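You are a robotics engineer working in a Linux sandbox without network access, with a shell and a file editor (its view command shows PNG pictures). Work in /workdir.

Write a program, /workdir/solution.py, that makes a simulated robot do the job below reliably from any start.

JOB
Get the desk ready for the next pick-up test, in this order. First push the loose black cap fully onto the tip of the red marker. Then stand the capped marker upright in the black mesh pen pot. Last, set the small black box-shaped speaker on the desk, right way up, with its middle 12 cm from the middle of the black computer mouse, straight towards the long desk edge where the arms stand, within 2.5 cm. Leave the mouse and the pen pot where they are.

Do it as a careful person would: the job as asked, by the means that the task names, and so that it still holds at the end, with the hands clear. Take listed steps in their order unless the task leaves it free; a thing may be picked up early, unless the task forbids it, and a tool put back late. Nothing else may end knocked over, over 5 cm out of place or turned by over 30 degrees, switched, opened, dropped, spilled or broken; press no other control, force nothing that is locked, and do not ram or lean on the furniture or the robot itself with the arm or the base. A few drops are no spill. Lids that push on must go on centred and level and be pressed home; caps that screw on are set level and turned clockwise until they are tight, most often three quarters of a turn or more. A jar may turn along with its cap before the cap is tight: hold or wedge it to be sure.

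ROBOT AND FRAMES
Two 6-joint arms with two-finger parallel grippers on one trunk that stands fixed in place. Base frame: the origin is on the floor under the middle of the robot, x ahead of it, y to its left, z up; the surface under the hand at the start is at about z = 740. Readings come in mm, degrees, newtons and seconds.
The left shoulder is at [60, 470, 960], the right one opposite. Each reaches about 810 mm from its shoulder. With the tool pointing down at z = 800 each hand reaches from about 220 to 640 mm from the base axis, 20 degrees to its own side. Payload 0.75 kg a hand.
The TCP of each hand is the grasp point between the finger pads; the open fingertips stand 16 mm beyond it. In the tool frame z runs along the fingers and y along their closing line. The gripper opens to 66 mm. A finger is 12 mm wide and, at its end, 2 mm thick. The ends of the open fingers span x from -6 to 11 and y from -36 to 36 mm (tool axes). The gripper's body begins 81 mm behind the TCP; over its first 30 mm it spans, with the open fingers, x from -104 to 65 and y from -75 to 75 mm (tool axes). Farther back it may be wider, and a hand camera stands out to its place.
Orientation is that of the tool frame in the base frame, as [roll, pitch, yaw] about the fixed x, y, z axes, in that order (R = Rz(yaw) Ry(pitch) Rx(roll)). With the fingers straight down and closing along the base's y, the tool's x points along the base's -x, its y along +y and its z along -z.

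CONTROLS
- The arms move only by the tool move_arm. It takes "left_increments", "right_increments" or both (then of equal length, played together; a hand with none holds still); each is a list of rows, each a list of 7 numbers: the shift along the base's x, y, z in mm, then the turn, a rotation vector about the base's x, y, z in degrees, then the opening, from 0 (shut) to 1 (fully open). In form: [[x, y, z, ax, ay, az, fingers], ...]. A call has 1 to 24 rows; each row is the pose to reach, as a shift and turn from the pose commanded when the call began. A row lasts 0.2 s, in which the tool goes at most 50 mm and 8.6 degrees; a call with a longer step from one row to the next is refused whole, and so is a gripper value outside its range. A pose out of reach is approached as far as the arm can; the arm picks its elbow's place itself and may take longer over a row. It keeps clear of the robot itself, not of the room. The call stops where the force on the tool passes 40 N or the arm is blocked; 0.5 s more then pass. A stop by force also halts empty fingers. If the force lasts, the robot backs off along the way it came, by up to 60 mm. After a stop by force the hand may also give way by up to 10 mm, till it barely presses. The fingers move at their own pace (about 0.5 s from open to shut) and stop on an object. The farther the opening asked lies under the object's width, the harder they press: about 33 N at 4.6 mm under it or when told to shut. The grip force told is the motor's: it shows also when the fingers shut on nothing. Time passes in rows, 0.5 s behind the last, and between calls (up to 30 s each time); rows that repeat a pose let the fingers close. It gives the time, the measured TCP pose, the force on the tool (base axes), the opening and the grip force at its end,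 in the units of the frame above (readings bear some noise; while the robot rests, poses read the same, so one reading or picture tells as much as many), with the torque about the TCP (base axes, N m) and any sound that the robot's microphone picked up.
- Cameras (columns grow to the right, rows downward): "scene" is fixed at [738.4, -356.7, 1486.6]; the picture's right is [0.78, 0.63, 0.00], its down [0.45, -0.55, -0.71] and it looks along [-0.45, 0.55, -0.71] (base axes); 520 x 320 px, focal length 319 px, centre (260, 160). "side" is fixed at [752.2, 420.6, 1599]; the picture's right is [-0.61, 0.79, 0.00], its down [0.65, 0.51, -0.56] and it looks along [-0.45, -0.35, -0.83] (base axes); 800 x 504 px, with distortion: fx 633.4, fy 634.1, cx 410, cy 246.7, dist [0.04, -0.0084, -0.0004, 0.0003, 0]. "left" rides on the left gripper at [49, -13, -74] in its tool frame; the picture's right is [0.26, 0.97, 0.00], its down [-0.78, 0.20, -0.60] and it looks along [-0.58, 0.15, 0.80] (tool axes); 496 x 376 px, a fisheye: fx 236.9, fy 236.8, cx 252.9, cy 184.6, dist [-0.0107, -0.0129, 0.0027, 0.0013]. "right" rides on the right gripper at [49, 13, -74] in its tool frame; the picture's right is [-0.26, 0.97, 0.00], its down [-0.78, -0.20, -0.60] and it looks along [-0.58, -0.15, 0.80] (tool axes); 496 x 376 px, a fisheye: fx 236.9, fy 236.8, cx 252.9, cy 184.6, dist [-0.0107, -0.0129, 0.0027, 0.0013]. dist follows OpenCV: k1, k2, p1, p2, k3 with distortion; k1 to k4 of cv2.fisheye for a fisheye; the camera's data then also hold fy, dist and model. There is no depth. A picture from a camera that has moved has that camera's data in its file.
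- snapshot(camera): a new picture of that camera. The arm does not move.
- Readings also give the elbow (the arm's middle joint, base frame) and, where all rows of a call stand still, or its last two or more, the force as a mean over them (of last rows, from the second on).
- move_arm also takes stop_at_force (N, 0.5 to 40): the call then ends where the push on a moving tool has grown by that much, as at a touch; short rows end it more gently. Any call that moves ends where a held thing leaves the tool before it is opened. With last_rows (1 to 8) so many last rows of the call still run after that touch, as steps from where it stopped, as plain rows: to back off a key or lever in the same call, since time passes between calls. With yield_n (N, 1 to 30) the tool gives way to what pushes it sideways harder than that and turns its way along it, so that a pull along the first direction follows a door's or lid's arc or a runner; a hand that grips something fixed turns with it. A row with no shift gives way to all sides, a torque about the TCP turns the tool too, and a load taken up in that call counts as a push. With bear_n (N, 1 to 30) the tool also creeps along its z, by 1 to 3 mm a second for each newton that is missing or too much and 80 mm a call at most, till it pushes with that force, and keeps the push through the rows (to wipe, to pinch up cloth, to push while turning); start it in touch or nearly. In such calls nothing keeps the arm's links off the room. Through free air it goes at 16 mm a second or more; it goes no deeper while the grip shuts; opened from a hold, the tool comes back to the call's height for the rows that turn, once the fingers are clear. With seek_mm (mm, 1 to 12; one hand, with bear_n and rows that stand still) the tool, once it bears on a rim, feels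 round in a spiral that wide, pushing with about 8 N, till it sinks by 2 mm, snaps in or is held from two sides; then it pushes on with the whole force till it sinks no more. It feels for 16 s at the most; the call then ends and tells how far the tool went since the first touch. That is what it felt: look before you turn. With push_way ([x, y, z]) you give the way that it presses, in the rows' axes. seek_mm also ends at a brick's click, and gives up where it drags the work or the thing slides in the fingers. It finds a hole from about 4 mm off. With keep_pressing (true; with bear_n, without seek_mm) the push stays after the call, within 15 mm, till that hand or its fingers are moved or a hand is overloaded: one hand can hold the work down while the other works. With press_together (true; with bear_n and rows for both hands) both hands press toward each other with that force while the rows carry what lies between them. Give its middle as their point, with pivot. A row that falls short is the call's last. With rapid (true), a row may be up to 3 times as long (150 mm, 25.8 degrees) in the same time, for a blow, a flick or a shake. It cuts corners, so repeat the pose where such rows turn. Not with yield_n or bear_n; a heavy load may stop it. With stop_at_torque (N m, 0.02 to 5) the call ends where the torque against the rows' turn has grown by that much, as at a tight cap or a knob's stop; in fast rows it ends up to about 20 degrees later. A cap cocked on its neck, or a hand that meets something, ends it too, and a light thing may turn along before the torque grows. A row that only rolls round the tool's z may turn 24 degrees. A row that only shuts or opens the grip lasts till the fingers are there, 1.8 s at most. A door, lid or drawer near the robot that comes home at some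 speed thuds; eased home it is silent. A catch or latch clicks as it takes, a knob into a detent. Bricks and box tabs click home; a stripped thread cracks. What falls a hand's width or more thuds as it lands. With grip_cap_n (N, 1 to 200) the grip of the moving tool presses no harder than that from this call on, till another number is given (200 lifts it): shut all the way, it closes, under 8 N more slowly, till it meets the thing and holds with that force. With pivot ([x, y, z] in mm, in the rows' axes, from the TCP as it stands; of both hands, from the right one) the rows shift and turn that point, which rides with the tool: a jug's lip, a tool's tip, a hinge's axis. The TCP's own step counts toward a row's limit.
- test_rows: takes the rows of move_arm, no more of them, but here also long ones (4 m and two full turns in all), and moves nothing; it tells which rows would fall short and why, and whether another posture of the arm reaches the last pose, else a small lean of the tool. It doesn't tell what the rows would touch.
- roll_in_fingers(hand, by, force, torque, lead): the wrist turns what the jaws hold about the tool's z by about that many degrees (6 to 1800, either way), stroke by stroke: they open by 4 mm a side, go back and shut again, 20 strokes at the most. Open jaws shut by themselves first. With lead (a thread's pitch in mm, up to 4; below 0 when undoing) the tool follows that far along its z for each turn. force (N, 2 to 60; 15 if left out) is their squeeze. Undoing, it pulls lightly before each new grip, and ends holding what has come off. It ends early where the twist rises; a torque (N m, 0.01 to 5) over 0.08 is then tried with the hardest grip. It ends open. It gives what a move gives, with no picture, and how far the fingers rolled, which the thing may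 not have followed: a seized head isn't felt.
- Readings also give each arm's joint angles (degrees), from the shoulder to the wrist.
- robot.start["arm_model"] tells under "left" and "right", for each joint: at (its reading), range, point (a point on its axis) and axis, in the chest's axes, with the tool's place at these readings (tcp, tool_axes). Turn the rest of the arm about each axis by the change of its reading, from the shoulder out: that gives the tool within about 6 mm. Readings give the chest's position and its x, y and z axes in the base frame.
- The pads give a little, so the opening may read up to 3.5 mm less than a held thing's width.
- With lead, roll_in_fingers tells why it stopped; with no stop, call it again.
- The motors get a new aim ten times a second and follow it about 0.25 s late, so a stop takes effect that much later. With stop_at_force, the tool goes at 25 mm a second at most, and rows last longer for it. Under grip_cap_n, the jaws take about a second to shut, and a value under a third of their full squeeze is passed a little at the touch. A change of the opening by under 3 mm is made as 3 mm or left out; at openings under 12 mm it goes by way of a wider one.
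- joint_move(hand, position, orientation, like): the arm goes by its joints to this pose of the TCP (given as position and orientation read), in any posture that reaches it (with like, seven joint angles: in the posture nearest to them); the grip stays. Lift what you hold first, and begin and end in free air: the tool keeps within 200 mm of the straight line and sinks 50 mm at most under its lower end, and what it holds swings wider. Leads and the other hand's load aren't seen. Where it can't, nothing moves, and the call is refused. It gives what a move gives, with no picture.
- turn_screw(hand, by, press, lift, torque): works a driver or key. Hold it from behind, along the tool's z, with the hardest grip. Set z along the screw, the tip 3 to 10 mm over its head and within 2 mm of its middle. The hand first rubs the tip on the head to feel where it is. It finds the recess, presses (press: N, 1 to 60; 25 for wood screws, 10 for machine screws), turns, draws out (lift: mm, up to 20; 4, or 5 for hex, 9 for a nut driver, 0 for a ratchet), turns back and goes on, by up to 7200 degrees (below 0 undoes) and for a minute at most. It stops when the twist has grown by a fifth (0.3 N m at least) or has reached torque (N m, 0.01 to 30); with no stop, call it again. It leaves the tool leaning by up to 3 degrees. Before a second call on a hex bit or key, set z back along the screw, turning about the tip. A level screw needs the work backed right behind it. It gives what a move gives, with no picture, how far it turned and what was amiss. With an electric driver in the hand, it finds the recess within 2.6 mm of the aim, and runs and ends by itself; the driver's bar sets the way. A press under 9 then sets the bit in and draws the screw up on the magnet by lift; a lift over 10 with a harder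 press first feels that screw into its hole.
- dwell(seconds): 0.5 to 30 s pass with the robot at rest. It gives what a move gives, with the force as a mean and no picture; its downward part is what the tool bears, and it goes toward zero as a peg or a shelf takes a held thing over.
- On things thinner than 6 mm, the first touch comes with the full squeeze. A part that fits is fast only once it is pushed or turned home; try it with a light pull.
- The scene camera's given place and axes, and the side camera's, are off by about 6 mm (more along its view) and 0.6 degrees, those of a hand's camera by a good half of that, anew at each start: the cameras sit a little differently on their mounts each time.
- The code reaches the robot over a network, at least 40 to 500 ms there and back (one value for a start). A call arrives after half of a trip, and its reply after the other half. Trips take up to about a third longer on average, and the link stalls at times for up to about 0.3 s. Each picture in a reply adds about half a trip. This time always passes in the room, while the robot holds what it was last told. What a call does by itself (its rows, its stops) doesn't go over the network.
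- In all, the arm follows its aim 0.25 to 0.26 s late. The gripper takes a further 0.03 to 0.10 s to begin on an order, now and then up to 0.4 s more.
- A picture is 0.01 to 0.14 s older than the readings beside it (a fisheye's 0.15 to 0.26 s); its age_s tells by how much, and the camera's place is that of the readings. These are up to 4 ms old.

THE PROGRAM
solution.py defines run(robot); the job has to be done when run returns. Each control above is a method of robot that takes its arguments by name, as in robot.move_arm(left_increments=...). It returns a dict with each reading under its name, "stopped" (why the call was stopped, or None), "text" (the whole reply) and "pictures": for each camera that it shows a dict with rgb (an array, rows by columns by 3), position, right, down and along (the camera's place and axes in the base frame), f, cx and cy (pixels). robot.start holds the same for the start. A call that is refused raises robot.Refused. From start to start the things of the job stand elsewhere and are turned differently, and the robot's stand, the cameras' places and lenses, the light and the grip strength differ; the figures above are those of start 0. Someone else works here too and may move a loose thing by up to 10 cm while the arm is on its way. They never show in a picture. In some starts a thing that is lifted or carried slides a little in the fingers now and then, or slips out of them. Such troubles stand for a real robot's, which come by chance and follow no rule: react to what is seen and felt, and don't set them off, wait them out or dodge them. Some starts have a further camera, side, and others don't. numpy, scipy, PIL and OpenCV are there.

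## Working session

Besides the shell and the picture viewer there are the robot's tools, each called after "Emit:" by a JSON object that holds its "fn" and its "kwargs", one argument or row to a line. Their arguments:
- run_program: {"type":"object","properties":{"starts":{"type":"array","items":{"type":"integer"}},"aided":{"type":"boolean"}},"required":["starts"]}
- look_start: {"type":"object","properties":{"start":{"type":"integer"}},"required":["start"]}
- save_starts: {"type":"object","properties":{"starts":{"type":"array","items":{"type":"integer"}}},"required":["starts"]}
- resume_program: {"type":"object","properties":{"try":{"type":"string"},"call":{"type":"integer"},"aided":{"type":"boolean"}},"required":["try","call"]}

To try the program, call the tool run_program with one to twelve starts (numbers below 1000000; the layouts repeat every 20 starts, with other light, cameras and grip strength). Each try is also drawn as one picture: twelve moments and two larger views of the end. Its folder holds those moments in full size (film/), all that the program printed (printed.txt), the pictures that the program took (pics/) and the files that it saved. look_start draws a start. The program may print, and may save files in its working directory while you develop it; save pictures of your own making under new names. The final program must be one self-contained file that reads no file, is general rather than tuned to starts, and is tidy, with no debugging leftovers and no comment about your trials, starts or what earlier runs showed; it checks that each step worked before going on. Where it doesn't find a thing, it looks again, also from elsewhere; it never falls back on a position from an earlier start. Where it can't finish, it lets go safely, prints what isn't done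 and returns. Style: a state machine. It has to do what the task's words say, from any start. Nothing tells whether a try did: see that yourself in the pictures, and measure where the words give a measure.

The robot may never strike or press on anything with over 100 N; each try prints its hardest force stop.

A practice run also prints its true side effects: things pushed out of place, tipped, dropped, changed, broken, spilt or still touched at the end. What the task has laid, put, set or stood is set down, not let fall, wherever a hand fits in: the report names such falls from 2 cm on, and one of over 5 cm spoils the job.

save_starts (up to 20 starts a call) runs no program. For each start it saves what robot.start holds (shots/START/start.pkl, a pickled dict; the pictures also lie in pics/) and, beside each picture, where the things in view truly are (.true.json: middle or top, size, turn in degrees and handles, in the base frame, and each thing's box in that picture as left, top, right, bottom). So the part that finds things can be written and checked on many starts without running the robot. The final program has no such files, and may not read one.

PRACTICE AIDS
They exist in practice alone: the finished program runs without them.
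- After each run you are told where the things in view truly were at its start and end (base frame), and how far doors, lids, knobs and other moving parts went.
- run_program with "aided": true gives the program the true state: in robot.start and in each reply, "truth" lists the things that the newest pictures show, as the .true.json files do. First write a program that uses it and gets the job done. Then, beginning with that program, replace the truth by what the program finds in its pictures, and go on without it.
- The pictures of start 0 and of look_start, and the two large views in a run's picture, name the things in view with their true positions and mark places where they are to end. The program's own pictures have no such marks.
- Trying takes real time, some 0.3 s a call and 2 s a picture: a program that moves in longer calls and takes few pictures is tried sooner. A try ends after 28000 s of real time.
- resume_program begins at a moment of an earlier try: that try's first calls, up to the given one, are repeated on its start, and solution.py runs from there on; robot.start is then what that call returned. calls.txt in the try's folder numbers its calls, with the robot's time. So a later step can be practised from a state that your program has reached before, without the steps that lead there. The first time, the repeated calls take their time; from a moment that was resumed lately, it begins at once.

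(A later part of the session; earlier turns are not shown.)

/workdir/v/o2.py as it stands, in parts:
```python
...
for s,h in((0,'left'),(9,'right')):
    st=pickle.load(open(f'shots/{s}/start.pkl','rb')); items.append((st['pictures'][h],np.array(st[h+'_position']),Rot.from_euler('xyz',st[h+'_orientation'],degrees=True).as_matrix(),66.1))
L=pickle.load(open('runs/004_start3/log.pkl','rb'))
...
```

View /workdir/v/a.png

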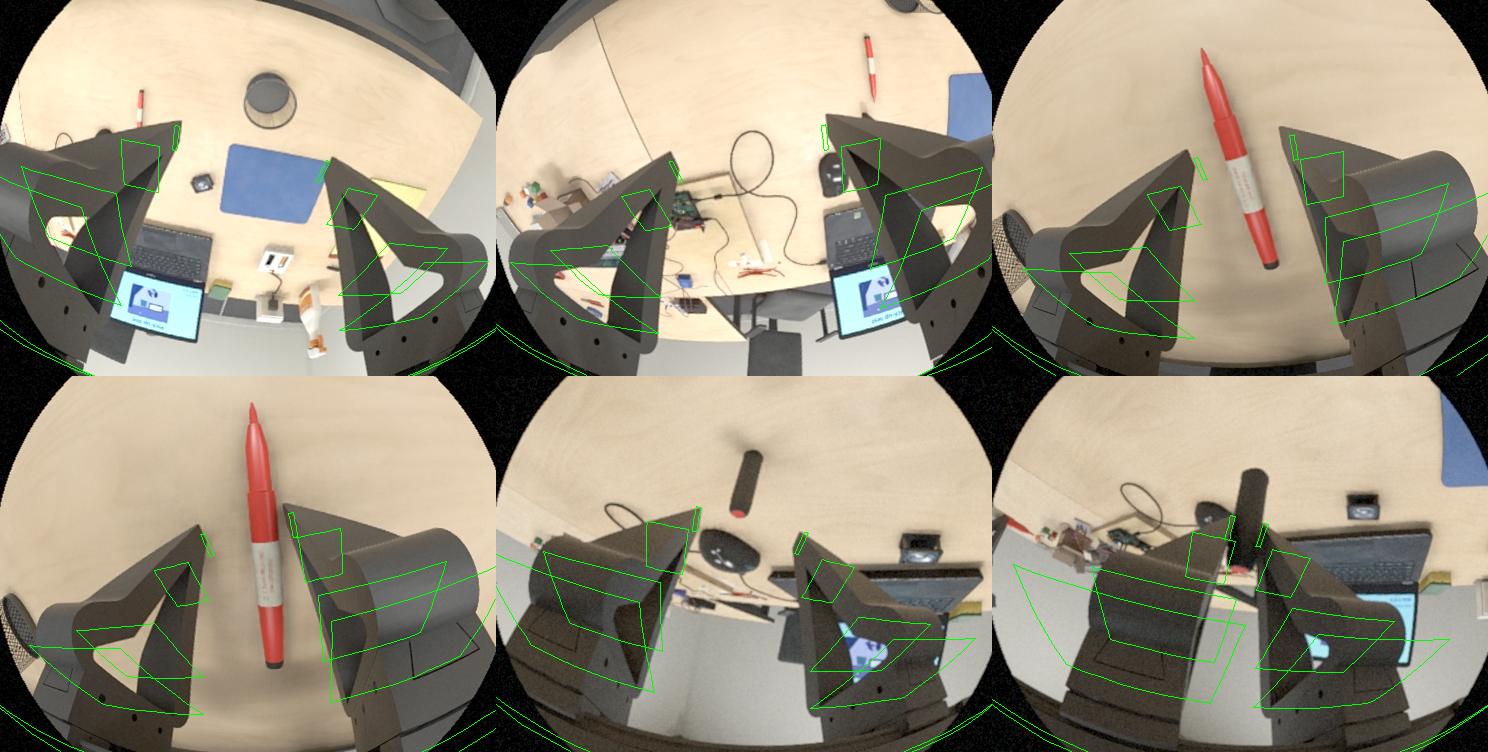

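```bash
mkdir -p /workdir/src; cd /workdir; cat > src/a_head.py <<'EOF'
"""Cap the red marker, stand it in the pen pot and set the speaker down before the mouse.

Lengths are in mm, angles in degrees and forces in N, in the base frame unless said otherwise.
"""
from dataclasses import dataclass, field, replace

import cv2
import numpy as np
from scipy.ndimage import map_coordinates
from scipy.spatial.transform import Rotation

DESK = 740.0
WORK_AREA = np.array([[200.0, -400.0], [800.0, 460.0]])
X, Y, Z = np.eye(3)


# ---------------------------------------------------------------- geometry

def norm(v):
    return np.linalg.norm(v, axis=-1)


def unit(v):
    v = np.asarray(v, float)
    return v / (norm(v)[..., None] + 1e-12)


def dot(a, b):
    return (a * b).sum(-1)


def turn(vector):
    """Rotation matrices of rotation vectors."""
    vector = np.asarray(vector, float)
    matrices = Rotation.from_rotvec(vector.reshape(-1, 3), degrees=True).as_matrix()
    return matrices.reshape(vector.shape + (3,))


def about(axis, angle):
    return turn(np.asarray(angle, float)[..., None] * axis)


def turn_vector(matrix):
    return Rotation.from_matrix(matrix).as_rotvec(degrees=True)


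def apply(matrix, vector):
    return (matrix @ np.asarray(vector, float)[..., None])[..., 0]


def inverse(matrix):
    return np.swapaxes(matrix, -1, -2)


def frame(x, y):
    """Axes with the given x and with y as near to the given one as it can be."""
    x, y = np.broadcast_arrays(unit(x), y)
    y = unit(y - x * dot(x, y)[..., None])
    return np.stack([x, y, np.cross(x, y)], -1)


def grid(*ranges):
    return np.stack(np.meshgrid(*ranges, indexing='ij'), -1).reshape(-1, len(ranges)).astype(float)


def wrap(angle, period=360):
    return (angle + period / 2) % period - period / 2


EOF
cat > src/b_shapes.py <<'EOF'
# ---------------------------------------------------------------- shapes
# An outline is what an eye sees of a shape's rim: points, outward normals and the colour inside.

BLACK, RED = 0, 1
MARKER_LENGTH, CAP_LENGTH, CAP_DEPTH = 126.0, 50.0, 38.0
POT_RADIUS, POT_HEIGHT = 40.0, 98.0


def ring(radius, count=24):
    angles = np.linspace(0, 2 * np.pi, count, endpoint=False)
    return radius * np.stack([np.cos(angles), np.sin(angles)], -1)


def disc_x(x, radius):
    return np.insert(ring(radius), 0, x, axis=1)


def disc_z(z, radius):
    return np.insert(ring(radius, 36), 2, z, axis=1)


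def hull_outline(corners, eye, count, colour=BLACK):
    """Outline of a convex body."""
    middle = corners.mean(0)
    axes = frame(middle - eye, [0.31, 0.83, 0.47])
    seen = (corners - eye) @ axes
    flat = 100 * seen[:, 1:] / seen[:, :1]
    order = cv2.convexHull(flat.astype(np.float32), returnPoints=False)[:, 0]
    order = np.append(order, order[0])
    lengths = np.append(0, np.cumsum(norm(np.diff(flat[order], axis=0))))
    along = (np.arange(count) + 0.5) * lengths[-1] / count
    side = np.searchsorted(lengths, along) - 1
    tangents = corners[order[side + 1]] - corners[order[side]]
    points = corners[order[side]] + tangents * ((along - lengths[side]) / np.diff(lengths)[side])[:, None]
    normals = unit(np.cross(tangents, points - eye))
    return points, normals * np.sign(dot(normals, points - middle))[:, None], np.full(count, colour)


def joined(*outlines):
    return tuple(np.concatenate(part) for part in zip(*outlines))


def only(outline, keep):
    return tuple(part[keep(outline[0])] for part in outline)


def marker_outline(eye):
    """The red parts of the marker; its tip is at the origin and points along x."""
    across = unit(np.cross(X, eye))
    facing = np.cross(across, X)
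    back = np.r_[3:37:3, 41:57:3, 91:121:3].astype(float)
    radius = np.interp(back, [0, 9, 10, 19, 37.9, 38, 88, 121], [0.7, 2.0, 2.4, 4.2, 4.7, 6, 6, 4.8])
    parts = [(-back[:, None] * X + side * radius[:, None] * across, np.tile(side * across, (len(back), 1)))
             for side in (-1, 1)]
    angles = np.radians([55, 72, 90, 108, 125])[:, None]
    for x, size, outward in ((0, 0.5, 1), (-58, 6, -1), (-87.5, 6, 1), (-121.5, 4.8, -1)):
        points = x * X + size * (np.cos(angles) * across + np.sin(angles) * facing)
        parts.append((points, np.tile(outward * X, (len(points), 1))))
    points, normals = joined(*parts)
    return points, normals, np.full(len(points), RED)


CAP_CORNERS = np.vstack([disc_x(0, 6.5), disc_x(-47, 6.5), disc_x(-CAP_LENGTH, 4.8)])


def cap_outline(eye):
    """The cap; its mouth is at the origin and opens along x."""
    return only(hull_outline(CAP_CORNERS, eye, 56), lambda p: p[:, 0] > -46)


def capped_outline(eye):
    """The marker with the cap on, in the marker's axes."""
    points, normals, colours = cap_outline((eye + CAP_DEPTH * X) * [-1, -1, 1])
    cap = points * [-1, -1, 1] - CAP_DEPTH * X, normals * [-1, -1, 1], colours
    return joined(only(marker_outline(eye), lambda p: p[:, 0] < -CAP_DEPTH),
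                  only(cap, lambda p: p[:, 0] > 2 - CAP_DEPTH))


def mouse_corners():
    sections = [(-53, 6, 10), (-48, 17, 19), (-38, 26, 29), (-22, 31, 37), (-5, 31, 39), (15, 30, 36),
                (35, 28, 29), (47, 23, 22), (53, 14, 17)]
    arch = [(1, 0.05), (1, 0.35), (0.85, 0.68), (0.5, 0.92), (0.15, 1)]
    return np.array([(x, side * width * a, height * b)
                     for x, width, height in sections for a, b in arch for side in (-1, 1)])


MOUSE_CORNERS = mouse_corners()
SPEAKER_CORNERS = grid([-23, 23], [-17.5, 17.5], [0, 19])


def mouse_outline(eye):
    return hull_outline(MOUSE_CORNERS, eye, 60)


def speaker_outline(eye):
    return hull_outline(SPEAKER_CORNERS, eye, 48)


def pot_outline(eye):
    return joined(hull_outline(np.vstack([disc_z(0, 39.5), disc_z(4, 39.5)]), eye, 44),
                  hull_outline(disc_z(POT_HEIGHT - 1.5, POT_RADIUS), eye, 36))


@dataclass(frozen=True, eq=False)
class Shape:
    """A thing in one way of resting on the desk."""
    name: str
    outline: object
    size: tuple                 # length along its heading, width, height
    period: float               # it looks the same after this turn
    axes: np.ndarray = field(default_factory=lambda: np.eye(3))
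    origin: tuple = (0, 0, 0)   # of the outline's axes, from the desk under its middle
    probe: tuple = (0, 0, 10)   # a point on it that has the colour below
    colour: int = BLACK


MARKER = Shape('marker', marker_outline, (126, 12, 12), 360, origin=(63, 0, 6), probe=(20, 0, 6), colour=RED)
CAPPED = Shape('marker', capped_outline, (138, 13, 13), 360, origin=(57, 0, 6), probe=(-45, 0, 6), colour=RED)
CAP = Shape('cap', cap_outline, (14, 14, 50), 0, axes=frame(-Z, Y), probe=(0, 0, 20))
FALLEN_CAP = Shape('cap', cap_outline, (50, 14, 14), 360, origin=(25, 0, 6.5), probe=(0, 0, 6))
MOUSE = Shape('mouse', mouse_outline, (106, 62, 39), 360, probe=(0, 24, 10))
SPEAKER = Shape('speaker', speaker_outline, (46, 35, 20), 180, probe=(19, 13, 15))
POT = Shape('pot', pot_outline, (80, 80, POT_HEIGHT), 0, probe=(0, 0, 3))


@dataclass(eq=False)
class Thing:
    """A shape at a place on the desk, with how well it was seen there."""
    shape: Shape
    xy: np.ndarray
    heading: float
    score: float = 1.0
    spread: np.ndarray = field(default_factory=lambda: 25 * np.eye(2))
    rise: float = 0.0
    skew: np.ndarray = field(default_factory=lambda: np.zeros(3))

    @property
    def base(self):
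        return np.append(self.xy, DESK + self.rise)

    def pose(self):
        heading = about(Z, self.heading)
        return heading @ self.shape.axes, self.base + heading @ self.shape.origin

    def distance(self, points):
        """From points to the upright prism that holds the thing."""
        length, width, height = self.shape.size
        local = (points - self.base) @ about(Z, self.heading)
        rounding = min(length, width) / 2 * (0.2 if self.shape is SPEAKER else 0.7 if self.shape is MOUSE else 1)
        beside = norm(np.maximum(abs(local[..., :2]) - [length / 2 - rounding, width / 2 - rounding], 0)) - rounding
        above = local[..., 2] - height
        return np.hypot(np.maximum(beside, 0), np.maximum(above, 0)) + np.minimum(np.maximum(beside, above), 0)


EOF
cat > src/c_vision.py <<'EOF'
# ---------------------------------------------------------------- vision

class View:
    """One picture, as maps of what is black, what is red and what the robot does not hide.

    The camera may truly be turned about `pivot`; `skew` is the best guess of that turn.
    """

    def __init__(self, picture, shift=np.zeros(3), pivot=None, skew=np.zeros(3), doubt=0.6):
        self.eye = np.array(picture['position'], float) + shift
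        self.axes = frame(picture['right'], np.array(picture['down'], float))
        self.focal = np.array([picture['f'], picture.get('fy', picture['f'])], float)
        self.centre = np.array([picture['cx'], picture['cy']], float)
        self.fisheye = picture.get('model') == 'fisheye'
        self.dist = np.array(picture.get('dist', np.zeros(5)), float)
        self.pivot = self.eye if pivot is None else pivot
        self.skew, self.doubt = skew, doubt
        rgb = cv2.GaussianBlur(np.asarray(picture['rgb'], np.float32), (0, 0), 0.6)
        red, green, blue = np.moveaxis(rgb, -1, 0)
        value = rgb.max(-1)
        redness = (red - np.maximum(green, blue)) / (red + green + 25)
        wood = (red > 1.12 * blue) & (redness < 0.22) & (value > 0.55 * np.percentile(value, 97))
        bright, tint = (np.median(value[wood]), np.median(redness[wood])) if wood.sum() > 500 else (190.0, 0.08)
        self.maps = [np.clip((0.72 - value / bright) / 0.42, 0, 1), np.clip((redness - tint - 0.07) / 0.28, 0, 1)]
        self.open = np.zeros(value.shape, np.float32)
        self.open[1:-1, 1:-1] = 1
        if self.fisheye:
            rows, columns = np.indices(value.shape)
            self.open[np.hypot(columns - self.centre[0], rows - self.centre[1]) > 1.03 * self.focal[0]] = 0

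    def project(self, points):
        v = (points - self.eye) @ self.axes
        k = self.dist
        if self.fisheye:
            radius = np.hypot(v[..., 0], v[..., 1]) + 1e-9
            angle = np.arctan2(radius, v[..., 2])
            a = np.minimum(angle, 1.4) ** 2
            flat = v[..., :2] * (angle * (1 + a * (k[0] + a * (k[1] + a * (k[2] + a * k[3])))) / radius)[..., None]
        else:
            x, y = np.moveaxis(v[..., :2] / np.maximum(v[..., 2:], 1), -1, 0)
            r = np.minimum(x * x + y * y, 2)
            gain = 1 + r * (k[0] + r * (k[1] + r * k[4]))
            flat = np.stack([x * gain + 2 * k[2] * x * y + k[3] * (r + 2 * x * x),
                             y * gain + k[2] * (r + 2 * y * y) + 2 * k[3] * x * y], -1)
        return flat * self.focal + self.centre

    def unskew(self, axes, origin, skew):
        """Where a true pose appears to be, if the camera is truly turned by `skew`."""
        back = turn(-skew)
        return back @ axes, self.pivot + apply(back, origin - self.pivot)

    def hide(self, centres, radii):
        """Mark what lies behind these spheres as not seen."""
        depths = (centres - self.eye) @ self.axes[:, 2]
        ranges = norm(centres - self.eye)
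        for pixel, radius, depth, far in zip(self.project(centres), radii, depths, ranges):
            if depth > 0.3 * far and far > 1.5 * radius:
                size = self.focal[0] * radius / (far if self.fisheye else depth)
                cv2.circle(self.open, (int(pixel[0]), int(pixel[1])), int(size + 1.5), 0, -1)

    @staticmethod
    def read(image, pixels):
        return map_coordinates(image, [pixels[..., 1], pixels[..., 0]], order=1)

    def colour_at(self, colours, pixels):
        """Each outline point's own colour; the points run along the second last axis of `pixels`."""
        values = np.zeros(pixels.shape[:-1])
        for colour in np.unique(colours):
            values[..., colours == colour] = self.read(self.maps[colour], pixels[..., colours == colour, :])
        return values

    def across(self, points, normals):
        """Pixels of outline points, the outward way in the picture, and the pixels per mm."""
        pixels = self.project(points)
        return pixels, unit(self.project(points + 0.1 * normals) - pixels), self.focal[0] / norm(points - self.eye)

    def match(self, points, normals, colours, band):
        """How well outlines part the colour within them from its lack without: 1 at best."""
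        pixels, outward, scale = self.across(points, normals)
        step = outward * np.maximum(band * scale, 1.0)[..., None]
        inner, outer = pixels - 0.8 * step, pixels + 1.3 * step
        seen = self.read(self.open, inner) * self.read(self.open, outer)
        contrast = self.colour_at(colours, inner) - self.colour_at(colours, outer)
        return (seen * contrast).sum(-1) / np.maximum(seen.sum(-1), 0.7 * len(colours))

    def edges(self, points, normals, colours, reach):
        """For outline points: pixel, outward way, how far out the colour's edge lies, and its strength."""
        pixels, outward, scale = self.across(points, normals)
        reach = max(2.0, reach * np.median(scale))
        steps = np.arange(-int(reach) - 3, int(reach) + 3.1, 0.5)
        lines = pixels + steps[:, None, None] * outward
        fall = -np.gradient(self.colour_at(colours, lines), axis=0) * (self.read(self.open, lines) > 0.9)
        smooth = cv2.GaussianBlur(fall, (1, 9), 0, sigmaY=1.5)
        best = np.argmax(smooth * np.exp(-0.7 * (steps[:, None] / reach) ** 2), axis=0)
        near = np.maximum(fall, 0) * (abs(steps[:, None] - steps[best]) < 2.1)
        strength = near.sum(0)
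        offset = (near * steps[:, None]).sum(0) / (strength + 1e-9)
        usable = self.read(self.open, pixels) * self.read(self.open, pixels + offset[:, None] * outward)
        return pixels, outward, offset, np.clip((strength - 0.2) / 0.4, 0, 1) * (usable > 0.9)


def placed(view, outline, axes, origin):
    points, normals, colours = outline((view.eye - origin) @ axes)
    return points @ axes.T + origin, normals @ axes.T, colours


def fit(sights, prior, doubt, first=None, reaches=(6, 4, 3, 2, 1.5, 1.5)):
    """Adjust parameters till outlines lie on the pictures' edges; gives them and their covariance.

    Each sight is a view, an outline and the function that turns the parameters into its pose.
    """
    count = len(prior)
    values = np.array(prior if first is None else first, float)
    stiffness = np.diag(1 / np.append(doubt, np.full(len(sights), 0.5)) ** 2)
    for reach in reaches:
        rows, offsets, weights = [], [], []
        for index, (view, outline, pose) in enumerate(sights):
            axes, origin = pose(values)
            local, normals, colours = outline((view.eye - origin) @ axes)
            pixels, outward, offset, weight = view.edges(local @ axes.T + origin, normals @ axes.T, colours, reach)
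            slopes = np.zeros((len(local), count + len(sights)))
            slopes[:, count + index] = 1
            for k in range(count):
                axes, origin = pose(values + 0.01 * np.eye(count)[k])
                slopes[:, k] = dot(view.project(local @ axes.T + origin) - pixels, outward) / 0.01
            rows.append(slopes)
            offsets.append(offset)
            weights.append(weight)
        slopes, offset, weight = map(np.concatenate, (rows, offsets, weights))
        pull = stiffness @ np.append(prior - values, np.zeros(len(sights)))
        step = np.zeros(len(pull))
        for softness in (2 * reach, reach, 0.7 * reach, 0.7 * reach):
            trust = weight / (1 + ((offset - slopes @ step) / softness) ** 2) ** 2 / 1.2 ** 2
            normal = slopes.T @ (slopes * trust[:, None]) + stiffness
            step = np.linalg.solve(normal, slopes.T @ (trust * offset) + pull)
        values += step[:count]
    return values, np.linalg.inv(normal)[:count, :count]


def refine(view, thing):
    """Fit a thing's place and heading, and the camera's skew, to one view."""
    def changed(values):
        return replace(thing, xy=values[:2], heading=values[2], rise=values[3], skew=values[4:])

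    def pose(values):
        return view.unskew(*changed(values).pose(), values[4:])

    values, spread = fit([(view, thing.shape.outline, pose)], np.r_[thing.xy, thing.heading, 0, view.skew],
                         [60, 60, 30 if thing.shape.period else 0.01, 4, *[view.doubt] * 3])
    score = view.match(*placed(view, thing.shape.outline, *pose(values)), 1.8)
    return replace(changed(values), score=float(score), spread=spread[:2, :2] + 16 * np.eye(2))


def find(view, shape, area=WORK_AREA, count=3):
    """The places within an area where a shape fits one view best, the best first."""
    tile, pitch = 100.0, 5.0
    back = turn(-view.skew)
    spots = grid(*[np.arange(low, high, pitch) for low, high in area.T])
    tiles = np.floor((spots - area[0]) / tile) @ [1, 100]
    level = np.insert(spots, 2, 0, axis=1) @ back.T
    trials = []
    for heading in np.arange(0, shape.period or 1, 10 if shape.size[0] > 120 else 15):
        rest = Thing(shape, np.zeros(2), heading)
        probe = view.unskew(np.eye(3), rest.base + about(Z, heading) @ shape.probe, view.skew)[1]
        pixels = view.project(probe + level)
        likely = view.read(view.maps[shape.colour] * view.open, pixels) > 0.4
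        axes, origin = view.unskew(*rest.pose(), view.skew)
        for key in np.unique(tiles[likely]):
            chosen = np.flatnonzero(likely & (tiles == key))
            middle = level[chosen].mean(0)
            points, normals, colours = (part[::2] for part in placed(view, shape.outline, axes, origin + middle))
            scores = view.match(points + (level[chosen] - middle)[:, None], normals, colours, 3.5)
            trials += [(scores[k], spots[chosen[k]], heading) for k in np.argsort(-scores)[:3]]
    seeds = []
    for score, xy, heading in sorted(trials, key=lambda trial: -trial[0]):
        if score < 0.15 or len(seeds) == count:
            break
        if all(norm(xy - seed.xy) > 20 or abs(wrap(heading - seed.heading, shape.period or 1)) > 50 for seed in seeds):
            seeds.append(Thing(shape, xy, heading))
    return sorted((refine(view, seed) for seed in seeds), key=lambda thing: -thing.score)


EOF
cat > v/t1.py <<'EOF'
import sys,time,pickle,json
for f in('a_head','b_shapes','c_vision'): exec(open(f'src/{f}.py').read())
np.set_printoptions(precision=1,suppress=True,linewidth=200)
NAMES={'marker':'red marker','cap':'red marker cap','mouse':'computer mouse','speaker':'small speaker','pot':'pen pot'}
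def truth(s):
    th={}
    for c in('scene','side'):
        for t in json.load(open(f'shots/{s}/pics/000_{c}.true.json'))['things']: th[t['name']]=t
    return th
if __name__=='__main__':
  for s in range(20):
    st=pickle.load(open(f'shots/{s}/start.pkl','rb')); T=truth(s)
    for c in('scene','side'):
        v=View(st['pictures'][c]); t0=time.time(); line=f'{s:2d} {c[:2]}'
        for sh in(MARKER,CAP,MOUSE,SPEAKER,POT):
            r=find(v,sh); t=T[NAMES[sh.name]]
            ty=t['yaw']+(0 if sh is SPEAKER else 90)
            good=[x for x in r if norm(x.xy-t['centre'][:2])<28]; bad=[x for x in r if x not in good]
            g=good[0] if good else None
            line+=f' | {sh.name[:3]} '+(f'{g.score:.2f} {g.xy[0]-t["centre"][0]:3.0f} {g.xy[1]-t["centre"][1]:3.0f} {wrap(g.heading-ty,sh.period or 1):4.0f}' if g else '      --      ')+f' x{bad[0].score if bad else 0:.2f}'
        print(line,'%.1fs'%(time.time()-t0))
EOF
python3 v/t1.py
```

```text
 0 sc | mar 0.55  -9  10   -0 x0.45 | cap 0.67 -10  11    0 x0.54 | mou 0.72 -12  13    1 x0.39 | spe 0.67 -10  14   -4 x0.53 | pot 0.40 -12  17    0 x0.24 0.9s
 0 si | mar 0.76   5   2    0 x0.28 | cap 0.83   3   1   -0 x0.45 | mou 0.57  -1  -1    2 x0.29 | spe 0.68   1  -1   -1 x0.36 | pot 0.55  12  -2   -0 x0.18 1.1s
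 1 sc | mar 0.66  20  -8    1 x0.29 | cap 0.80  12  -4    0 x0.41 | mou 0.65  10   1    1 x0.33 | spe 0.51   8   2    2 x0.43 | pot 0.41  10  -3   -0 x0.22 1.0s
 1 si | mar 0.79  -4  -3    0 x0.32 | cap 0.96   3  -3    0 x0.41 | mou 0.74   0  -2    1 x0.00 | spe 0.78   2  -1    0 x0.42 | pot 0.49   9  -1   -0 x0.20 1.1s
 2 sc | mar 0.76   5  -7   -0 x0.33 | cap 0.90  -1  -4    0 x0.53 | mou 0.82  -1  -3    0 x0.36 | spe 0.78  -1  -2   -4 x0.42 | pot 0.47   1  -5   -0 x0.23 1.1s
 2 si | mar 0.79  -5  -6    0 x0.32 | cap 0.88  -2  -5   -0 x0.55 | mou 0.73  -3  -8    1 x0.30 | spe 0.80  -1  -3   -0 x0.43 | pot 0.51   6  -1   -0 x0.22 1.1s
 3 sc | mar 0.64   4  21    0 x0.27 | cap 0.64   2  17    0 x0.40 | mou 0.61   4   5    2 x0.26 | spe 0.53  -1  10    3 x0.49 | pot 0.45   5  10   -0 x0.28 1.2s
 3 si | mar 0.73   7 -12    1 x0.31 | cap 0.87   1  -9    0 x0.44 | mou 0.71   1  -7    1 x0.36 | spe 0.68  -0  -5    2 x0.32 | pot 0.38  -4  -5    0 x0.18 1.3s
 4 sc | mar 0.53   2 -11    0 x0.27 | cap 0.63   0 -10   -0 x0.69 | mou 0.60  -1 -10    0 x0.39 | spe 0.49   1 -11   -0 x0.42 | pot 0.36   3 -12    0 x0.22 1.1s
 4 si | mar 0.85  -6  -6    0 x0.33 | cap 0.90   1  -1   -0 x0.44 | mou 0.73  -1  -1    2 x0.30 | spe 0.75  -1  -0   -1 x0.41 | pot 0.48   5   6   -0 x0.28 1.1s
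 5 sc | mar 0.65   5  -4    0 x0.26 | cap 0.68   2 -13   -0 x0.36 | mou 0.79   2 -12    2 x0.31 | spe 0.64   1 -11    2 x0.52 | pot 0.42   3  -8    0 x0.33 0.9s
 5 si | mar 0.66  -1   4   -0 x0.33 | cap 0.85   1   2    0 x0.51 | mou 0.67  -0   5    1 x0.28 | spe 0.72  -0   5   -0 x0.43 | pot 0.43   1   3    0 x0.18 1.2s
 6 sc | mar 0.70  17   8   -1 x0.28 | cap 0.84  13   5    0 x0.45 | mou 0.74  12   3    1 x0.43 | spe 0.71  14   5   -0 x0.45 | pot 0.45  21  11   -0 x0.21 1.1s
 6 si | mar 0.64   1   4    0 x0.27 | cap 0.87  -0   2    0 x0.36 | mou 0.71   2   4    1 x0.37 | spe 0.78   0   6    1 x0.48 | pot 0.37   2   1    0 x0.18 1.2s
 7 sc | mar 0.77   2   4    0 x0.28 | cap 0.95  -1   2    0 x0.39 | mou 0.80  -3  -1    2 x0.40 | spe 0.78  -2   3    2 x0.47 | pot 0.51   4   6   -0 x0.27 0.8s
 7 si | mar 0.72   7  -4   -0 x0.28 | cap 0.75   5  -3    0 x0.52 | mou 0.64   2   0    1 x0.28 | spe 0.71   4  -3   -0 x0.44 | pot 0.43   5  -3    0 x0.20 1.0s
 8 sc | mar 0.65  10  17   -1 x0.28 | cap 0.75   4  14   -0 x0.49 | mou 0.64  -1  12    1 x0.37 | spe 0.60   3  11    1 x0.49 | pot 0.40   6  11   -0 x0.21 1.1s
 8 si | mar 0.79 -13  -4   -0 x0.31 | cap 0.78  -6  -7    0 x0.38 | mou 0.65  -9  -5    2 x0.29 | spe 0.68  -8  -3    1 x0.39 | pot 0.32  -3  -6    0 x0.17 0.8s
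 9 sc | mar 0.48   2   1   -0 x0.29 | cap 0.72   0   1   -0 x0.56 | mou 0.71   0   1    0 x0.38 | spe 0.69   1   0    1 x0.54 | pot 0.47   1   1    0 x0.36 1.0s
 9 si | mar 0.77  -1  -4    0 x0.27 | cap 0.94  -3  -6   -0 x0.45 | mou 0.35 -14  15   58 x0.32 | spe 0.67  -3  -6    1 x0.32 | pot 0.49  -6 -13    0 x0.16 2.1s
10 sc | mar 0.60 -24   4   -0 x0.48 | cap 0.80 -24   2    0 x0.54 | mou 0.78 -26   2    1 x0.35 | spe 0.71 -22   3    0 x0.46 | pot 0.46 -22   5    0 x0.21 0.7s
10 si | mar 0.77  -3  12   -0 x0.28 | cap 0.89  -5   9   -0 x0.55 | mou 0.70  -8   9    1 x0.26 | spe 0.76  -4   9    0 x0.42 | pot 0.49   5  15    0 x0.17 1.1s
11 sc | mar 0.75   7 -11    1 x0.35 | cap 0.89   5  -9    0 x0.45 | mou 0.77   7  -8    2 x0.38 | spe 0.79   4  -8    1 x0.55 | pot 0.52   2 -12   -0 x0.27 1.1s
11 si | mar 0.73  -6   9    0 x0.30 | cap 0.87  -4   6   -0 x0.46 | mou 0.69   4  -1   -1 x0.24 | spe 0.62  -4   7   -1 x0.35 | pot 0.48  -9  10    0 x0.24 2.4s
12 sc | mar 0.61  12   5    0 x0.32 | cap 0.83   9   3    0 x0.52 | mou 0.66   6   6    2 x0.42 | spe 0.64   6   6    0 x0.42 | pot 0.37   8   1    0 x0.21 1.0s
12 si | mar 0.67  -6   8   -0 x0.27 | cap 0.78 -11   2   -0 x0.45 | mou 0.69 -16  -1    3 x0.28 | spe 0.62 -12   1    1 x0.41 | pot 0.36  -5   7   -0 x0.24 1.2s
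13 sc | mar 0.63  -8 -14    1 x0.29 | cap 0.79  -7 -15    0 x0.40 | mou 0.69  -8 -15    3 x0.34 | spe 0.58  -7 -12   -0 x0.42 | pot 0.40  -9 -13    0 x0.18 1.0s
13 si | mar 0.77   1   3   -0 x0.29 | cap 0.77  -1   8    0 x0.50 | mou 0.69  -2   5    0 x0.33 | spe 0.68  -2  10   -0 x0.42 | pot 0.42  -0   8   -0 x0.21 1.0s
14 sc | mar       --       x0.72 | cap 0.84 -27  -5   -0 x0.61 | mou       --       x0.78 | spe 0.78 -26  -3    0 x0.45 | pot 0.52 -24  -1    0 x0.20 0.7s
14 si | mar 0.80  -2  11   -0 x0.32 | cap 0.76  -2  10    0 x0.48 | mou 0.72  -2   9    0 x0.39 | spe 0.65  -2  13    2 x0.46 | pot 0.41  -4  10    0 x0.23 1.1s
15 sc | mar 0.78  -7   1   -0 x0.31 | cap 0.91  -5   0   -0 x0.41 | mou 0.77  -6  -1    1 x0.29 | spe 0.77  -5   2    1 x0.41 | pot 0.52   2   5   -0 x0.15 0.7s
15 si | mar 0.56   9  -1    0 x0.29 | cap 0.78   5  -4   -0 x0.63 | mou 0.68   1  -1    1 x0.32 | spe 0.67   2  -1    3 x0.43 | pot 0.41   8  -5   -0 x0.16 1.2s
16 sc | mar 0.72  -7  -9    0 x0.57 | cap 0.86  -7 -13    0 x0.53 | mou 0.81  -7 -13    2 x0.32 | spe 0.76 -10 -12    3 x0.42 | pot 0.48  -4  -5   -0 x0.33 1.1s
16 si | mar 0.69  17  -9    0 x0.32 | cap 0.86  13 -10    0 x0.54 | mou 0.71   9  -9    1 x0.33 | spe 0.70  12  -9   -1 x0.38 | pot 0.48  14 -11    0 x0.21 1.4s
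17 sc | mar 0.74  -2   3   -0 x0.33 | cap 0.91   4   1    0 x0.47 | mou 0.82   4  -0    1 x0.42 | spe 0.83   5   4   -1 x0.58 | pot 0.35   5   4    0 x0.23 1.0s
17 si | mar 0.73  -5  -2   -0 x0.26 | cap 0.76  -6  -6    0 x0.39 | mou 0.68  -7  -9    2 x0.30 | spe 0.73  -6  -5   -1 x0.32 | pot 0.45   0   2    0 x0.26 1.1s
18 sc | mar 0.77  -2   8   -0 x0.36 | cap 0.78  -3   9    0 x0.44 | mou 0.74  -4  12    1 x0.32 | spe 0.71  -3  10    0 x0.47 | pot 0.52  -1   7    0 x0.21 1.2s
18 si | mar 0.72  -3   6    0 x0.28 | cap 0.78  -4   4    0 x0.52 | mou 0.67  -5   4    1 x0.28 | spe 0.72  -5   7    0 x0.42 | pot 0.50   5   5   -0 x0.21 1.0s
19 sc | mar 0.68   1  -3   -1 x0.35 | cap 0.75  -0  -2    0 x0.53 | mou 0.75  -2   1   -0 x0.39 | spe 0.64   1   1    1 x0.44 | pot 0.41   0   5   -0 x0.23 1.1s
19 si | mar 0.86   2  -3   -0 x0.32 | cap 0.91   3  -1    0 x0.46 | mou 0.73   1  -3    1 x0.27 | spe 0.72   2  -2    0 x0.35 | pot 0.53   6   8   -0 x0.28 1.1s
```

```bash
cd /workdir; cat > v/ov.py <<'EOF'
def crop(view,rgb,outl,size=300,pad=1.5):
    pts,nr,col=outl; uv=view.project(pts); c=(uv.min(0)+uv.max(0))/2; h=max((uv.max(0)-uv.min(0)).max()*pad/2,16); k=size/2/h
    M=np.float32([[k,0,size/2-k*c[0]],[0,k,size/2-k*c[1]]])
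    im=cv2.warpAffine(np.clip(rgb.astype(float)**0.7*5.3,0,255).astype(np.uint8)[...,::-1],M,(size,size),flags=cv2.INTER_CUBIC)
    for p,o in zip(uv,view.read(view.open,uv)): cv2.circle(im,tuple(((p-c)*k+size/2).round().astype(int)),1,(0,255,0) if o>0.9 else (255,0,255),-1)
    return im
def thing_crop(view,rgb,t,**kw):
    im=crop(view,rgb,placed(view,t.shape.outline,*view.unskew(*t.pose(),t.skew)),**kw); cv2.putText(im,f'{t.shape.name} {t.score:.2f} r{t.rise:.0f}',(3,14),0,0.5,(255,0,0),1); return im
def sheet(ims,cols,name):
    ims=list(ims)+[np.zeros_like(ims[0])]*(-len(ims)%cols)
    cv2.imwrite(name,np.vstack([np.hstack(ims[i:i+cols]) for i in range(0,len(ims),cols)]))
EOF
cat > v/t2.py <<'EOF'
__name__='x'; exec(open('v/t1.py').read()); exec(open('v/ov.py').read())
ims=[]
for s,c in((0,'side'),(7,'scene'),(10,'left'),(4,'scene')):
    st=pickle.load(open(f'shots/{s}/start.pkl','rb')); p=st['pictures'][c]; v=View(p,doubt=4 if c=='left' else .6)
    for sh in(MARKER,CAP,MOUSE,SPEAKER,POT): ims.append(thing_crop(v,p['rgb'],find(v,sh)[0]))
sheet(ims,5,'v/a.png')
EOF
python3 v/t2.py
```

```text
(no output)
```

View /workdir/v/a.png

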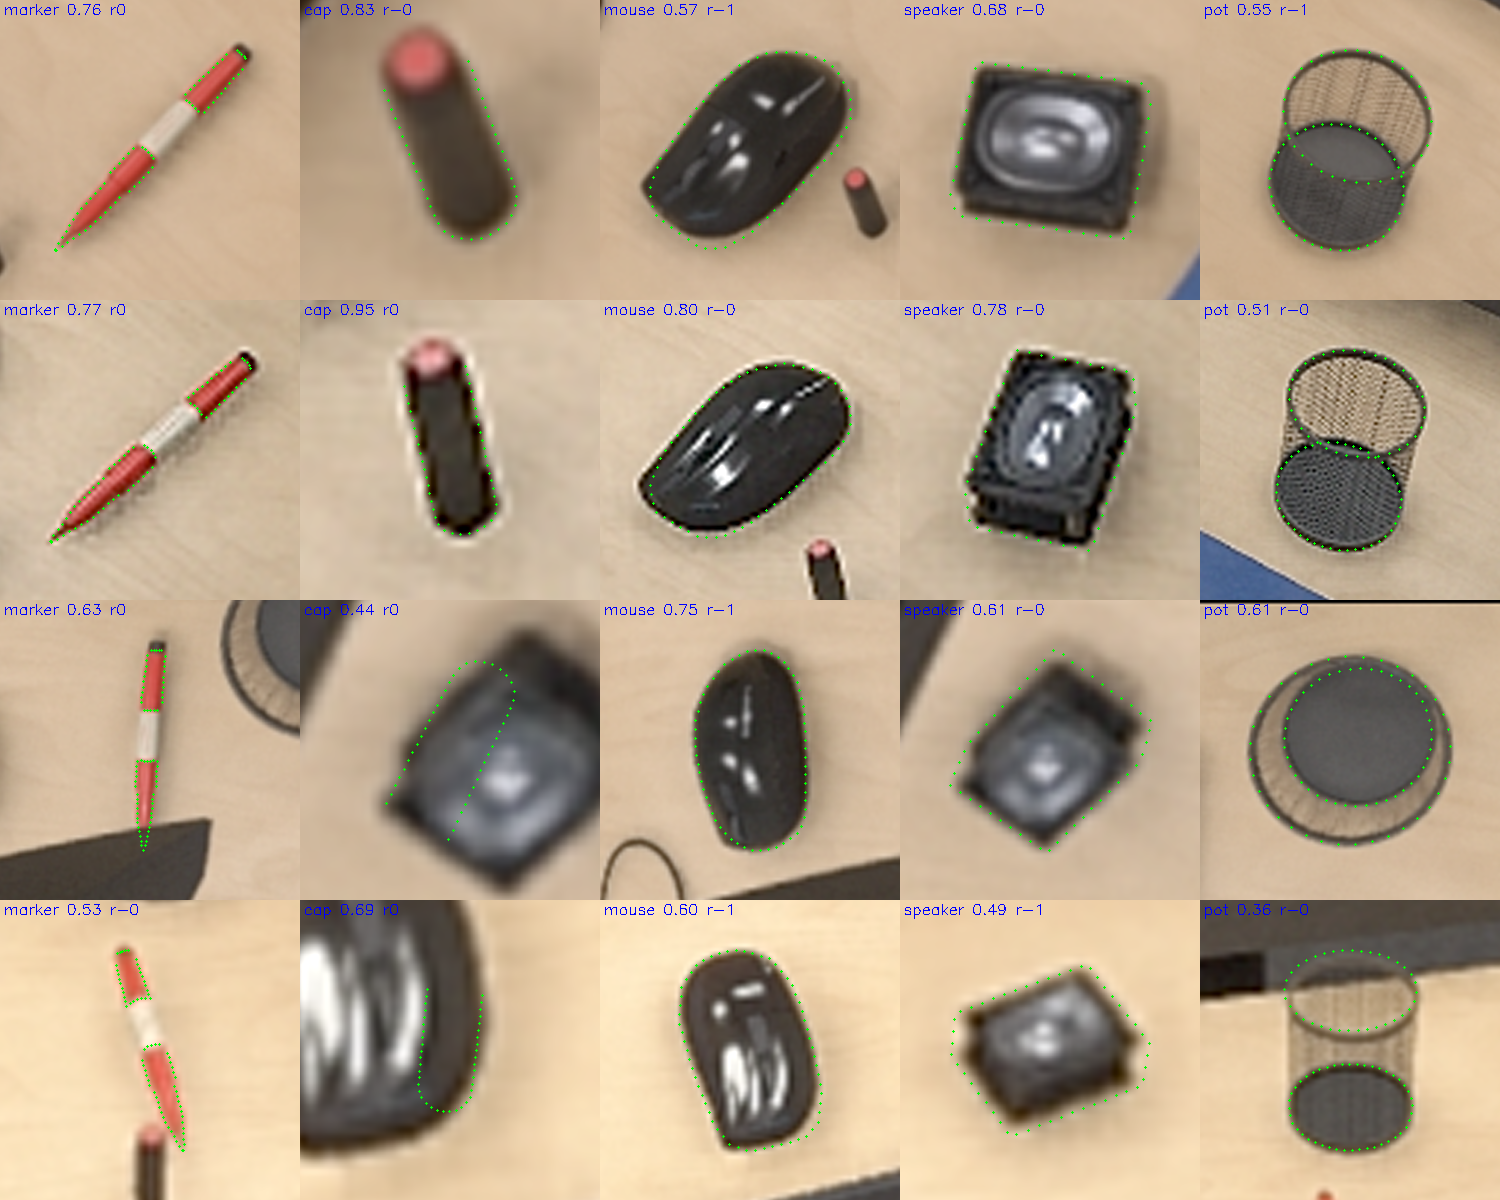

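```bash
cd /workdir; cat > v/t3.py <<'EOF'
__name__='x'; exec(open('v/t1.py').read()); exec(open('v/ov.py').read())
def make(P):
    def finger_outline(eye,gap=66):
        xa,ta,za,xb,tb,xc,xd,yi,yd=P
        edges=[((xa,yi+ta,za),(xb,yi+tb,-22),16,X),((xa,yi,za),(xc,yi,za),5,Z),((xc,yi,za),(xd,yi+yd,-35),14,-X)]
        parts=[]
        for side in(-1,1):
            for a,b,n,out in edges:
                a,b=[(np.array(p)+gap/2*Y)*[1,side,1] for p in(a,b)]
                pts=a+(b-a)*((np.arange(n)+.7)/(n+.4))[:,None]
                nr=unit(np.cross(b-a,pts-eye)); parts.append((pts,nr*np.sign(nr@out)[:,None]))
        p,n=joined(*parts); return p,n,np.zeros(len(p),int)
    return finger_outline
data=[]
for s in range(20):
    st=pickle.load(open(f'shots/{s}/start.pkl','rb'))
    for h in('left','right'):
        p=np.array(st[h+'_position']); R=Rotation.from_euler('xyz',st[h+'_orientation'],degrees=True).as_matrix()
        data.append((s,h,View(st['pictures'][h]),p,R,st['pictures'][h]['rgb']))
P=np.array([6,2,16,13,21,-6,-6,0,0.]); U=np.zeros((40,3)); sig=np.array([1,1,1,8,8,1,4,.5,2])
P0=P.copy()
for it in range(5):
    o=make(P)
    for i,(s,h,v,p,R,_) in enumerate(data):
        U[i],C=fit([(v,o,lambda u:(R,p-R@u))],np.zeros(3),[3.5]*3,first=U[i],reaches=(7,5,3,2,1) if it==0 else (2,1,1))
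    A=[];b=[]
    for i,(s,h,v,p,R,_) in enumerate(data):
        px,out,off,w=v.edges(*placed(v,o,R,p-R@U[i]),1.0); J=np.zeros((len(px),9+120))
        for k in range(9): J[:,k]=dot(v.project(placed(v,make(P+.01*np.eye(9)[k]),R,p-R@U[i])[0])-px,out)/.01
        for k in range(3): J[:,9+3*i+k]=dot(v.project(placed(v,o,R,p-R@(U[i]+.01*np.eye(3)[k]))[0])-px,out)/.01
        w=w/(1+off**2); A.append(J*w[:,None]); b.append(off*w)
    print('rms',np.sqrt((np.concatenate(b)**2).mean()).round(2))
    S=np.r_[sig,np.full(120,2.5)]; A.append(np.diag(1/S)); b.append(np.r_[P0-P,-U.ravel()]/S)
    x=np.linalg.lstsq(np.vstack(A),np.concatenate(b),rcond=None)[0]; P+=x[:9]; U+=x[9:].reshape(-1,3); print(P)
print(U[::2].T,U[1::2].T,U.mean(0),U.std(0),np.sqrt(np.diag(C)),sep='\n')
sheet([crop(v,rgb,placed(v,make(P),R,p-R@U[i]),500,1.2) for i,(s,h,v,p,R,rgb) in enumerate(data) if i in(0,3,7,12,21,36)],3,'v/a.png')
EOF
python3 v/t3.py
```

```text
rms 0.32
[  7.5   1.4  16.6  15.2  18.3  -3.4 -11.3  -0.2   2.2]
rms 0.29
[  7.5   1.3  16.8  15.4  17.6  -2.7 -16.1  -0.3   3.6]
rms 0.29
[  7.4   1.3  16.8  15.5  17.3  -2.4 -17.7  -0.3   4. ]
rms 0.28
[  7.4   1.3  16.8  15.5  17.3  -2.3 -18.6  -0.3   4.2]
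rms 0.27
[  7.4   1.3  16.8  15.5  17.3  -2.3 -18.9  -0.3   4.3]
[[-2.2 -2.8 -0.4  4.1  2.6  1.3  1.8  1.8 -2.   0.3 -0.9 -3.5 -3.5 -8.2  2.2  2.5 -1.  -0.2  1.5 -2.1]
 [-0.9  2.   0.  -0.2 -0.6 -3.8 -1.   0.2  3.4 -0.6 -1.1  1.9  0.4  1.2  0.2 -2.1  1.1 -0.2 -2.5  0.7]
 [ 2.9  7.  -0.7 -3.9 -3.8  1.3 -5.2  0.  -1.5  2.7 -2.2  7.4  0.9  4.1 -4.6 -2.4  4.2 -3.4 -3.   0.7]]
[[ 0.8 -1.1  2.2 -1.   1.4  3.6 -0.7 -1.5 -0.7 -4.3 -4.7 -2.8 -4.7  0.  -0.6  0.8 -4.2  2.4 -1.2 -2.4]
 [ 2.6 -1.8  5.9  3.6  2.3 -0.6  2.1 -1.8  0.1 -2.1 -0.4 -1.  -1.3 -0.8  1.6  1.4 -1.3  0.7 -0.9  0.7]
 [-1.3  1.5 -3.5  0.  -0.3 -4.7 -0.2  0.5 -6.9  3.3  3.9  4.2 -0.6  0.5  1.1 -3.3  1.3  0.1  0.4 -3.5]]
[-0.7  0.2 -0.2]
[2.6 1.9 3.3]
[0.2 0.1 0.8]
```

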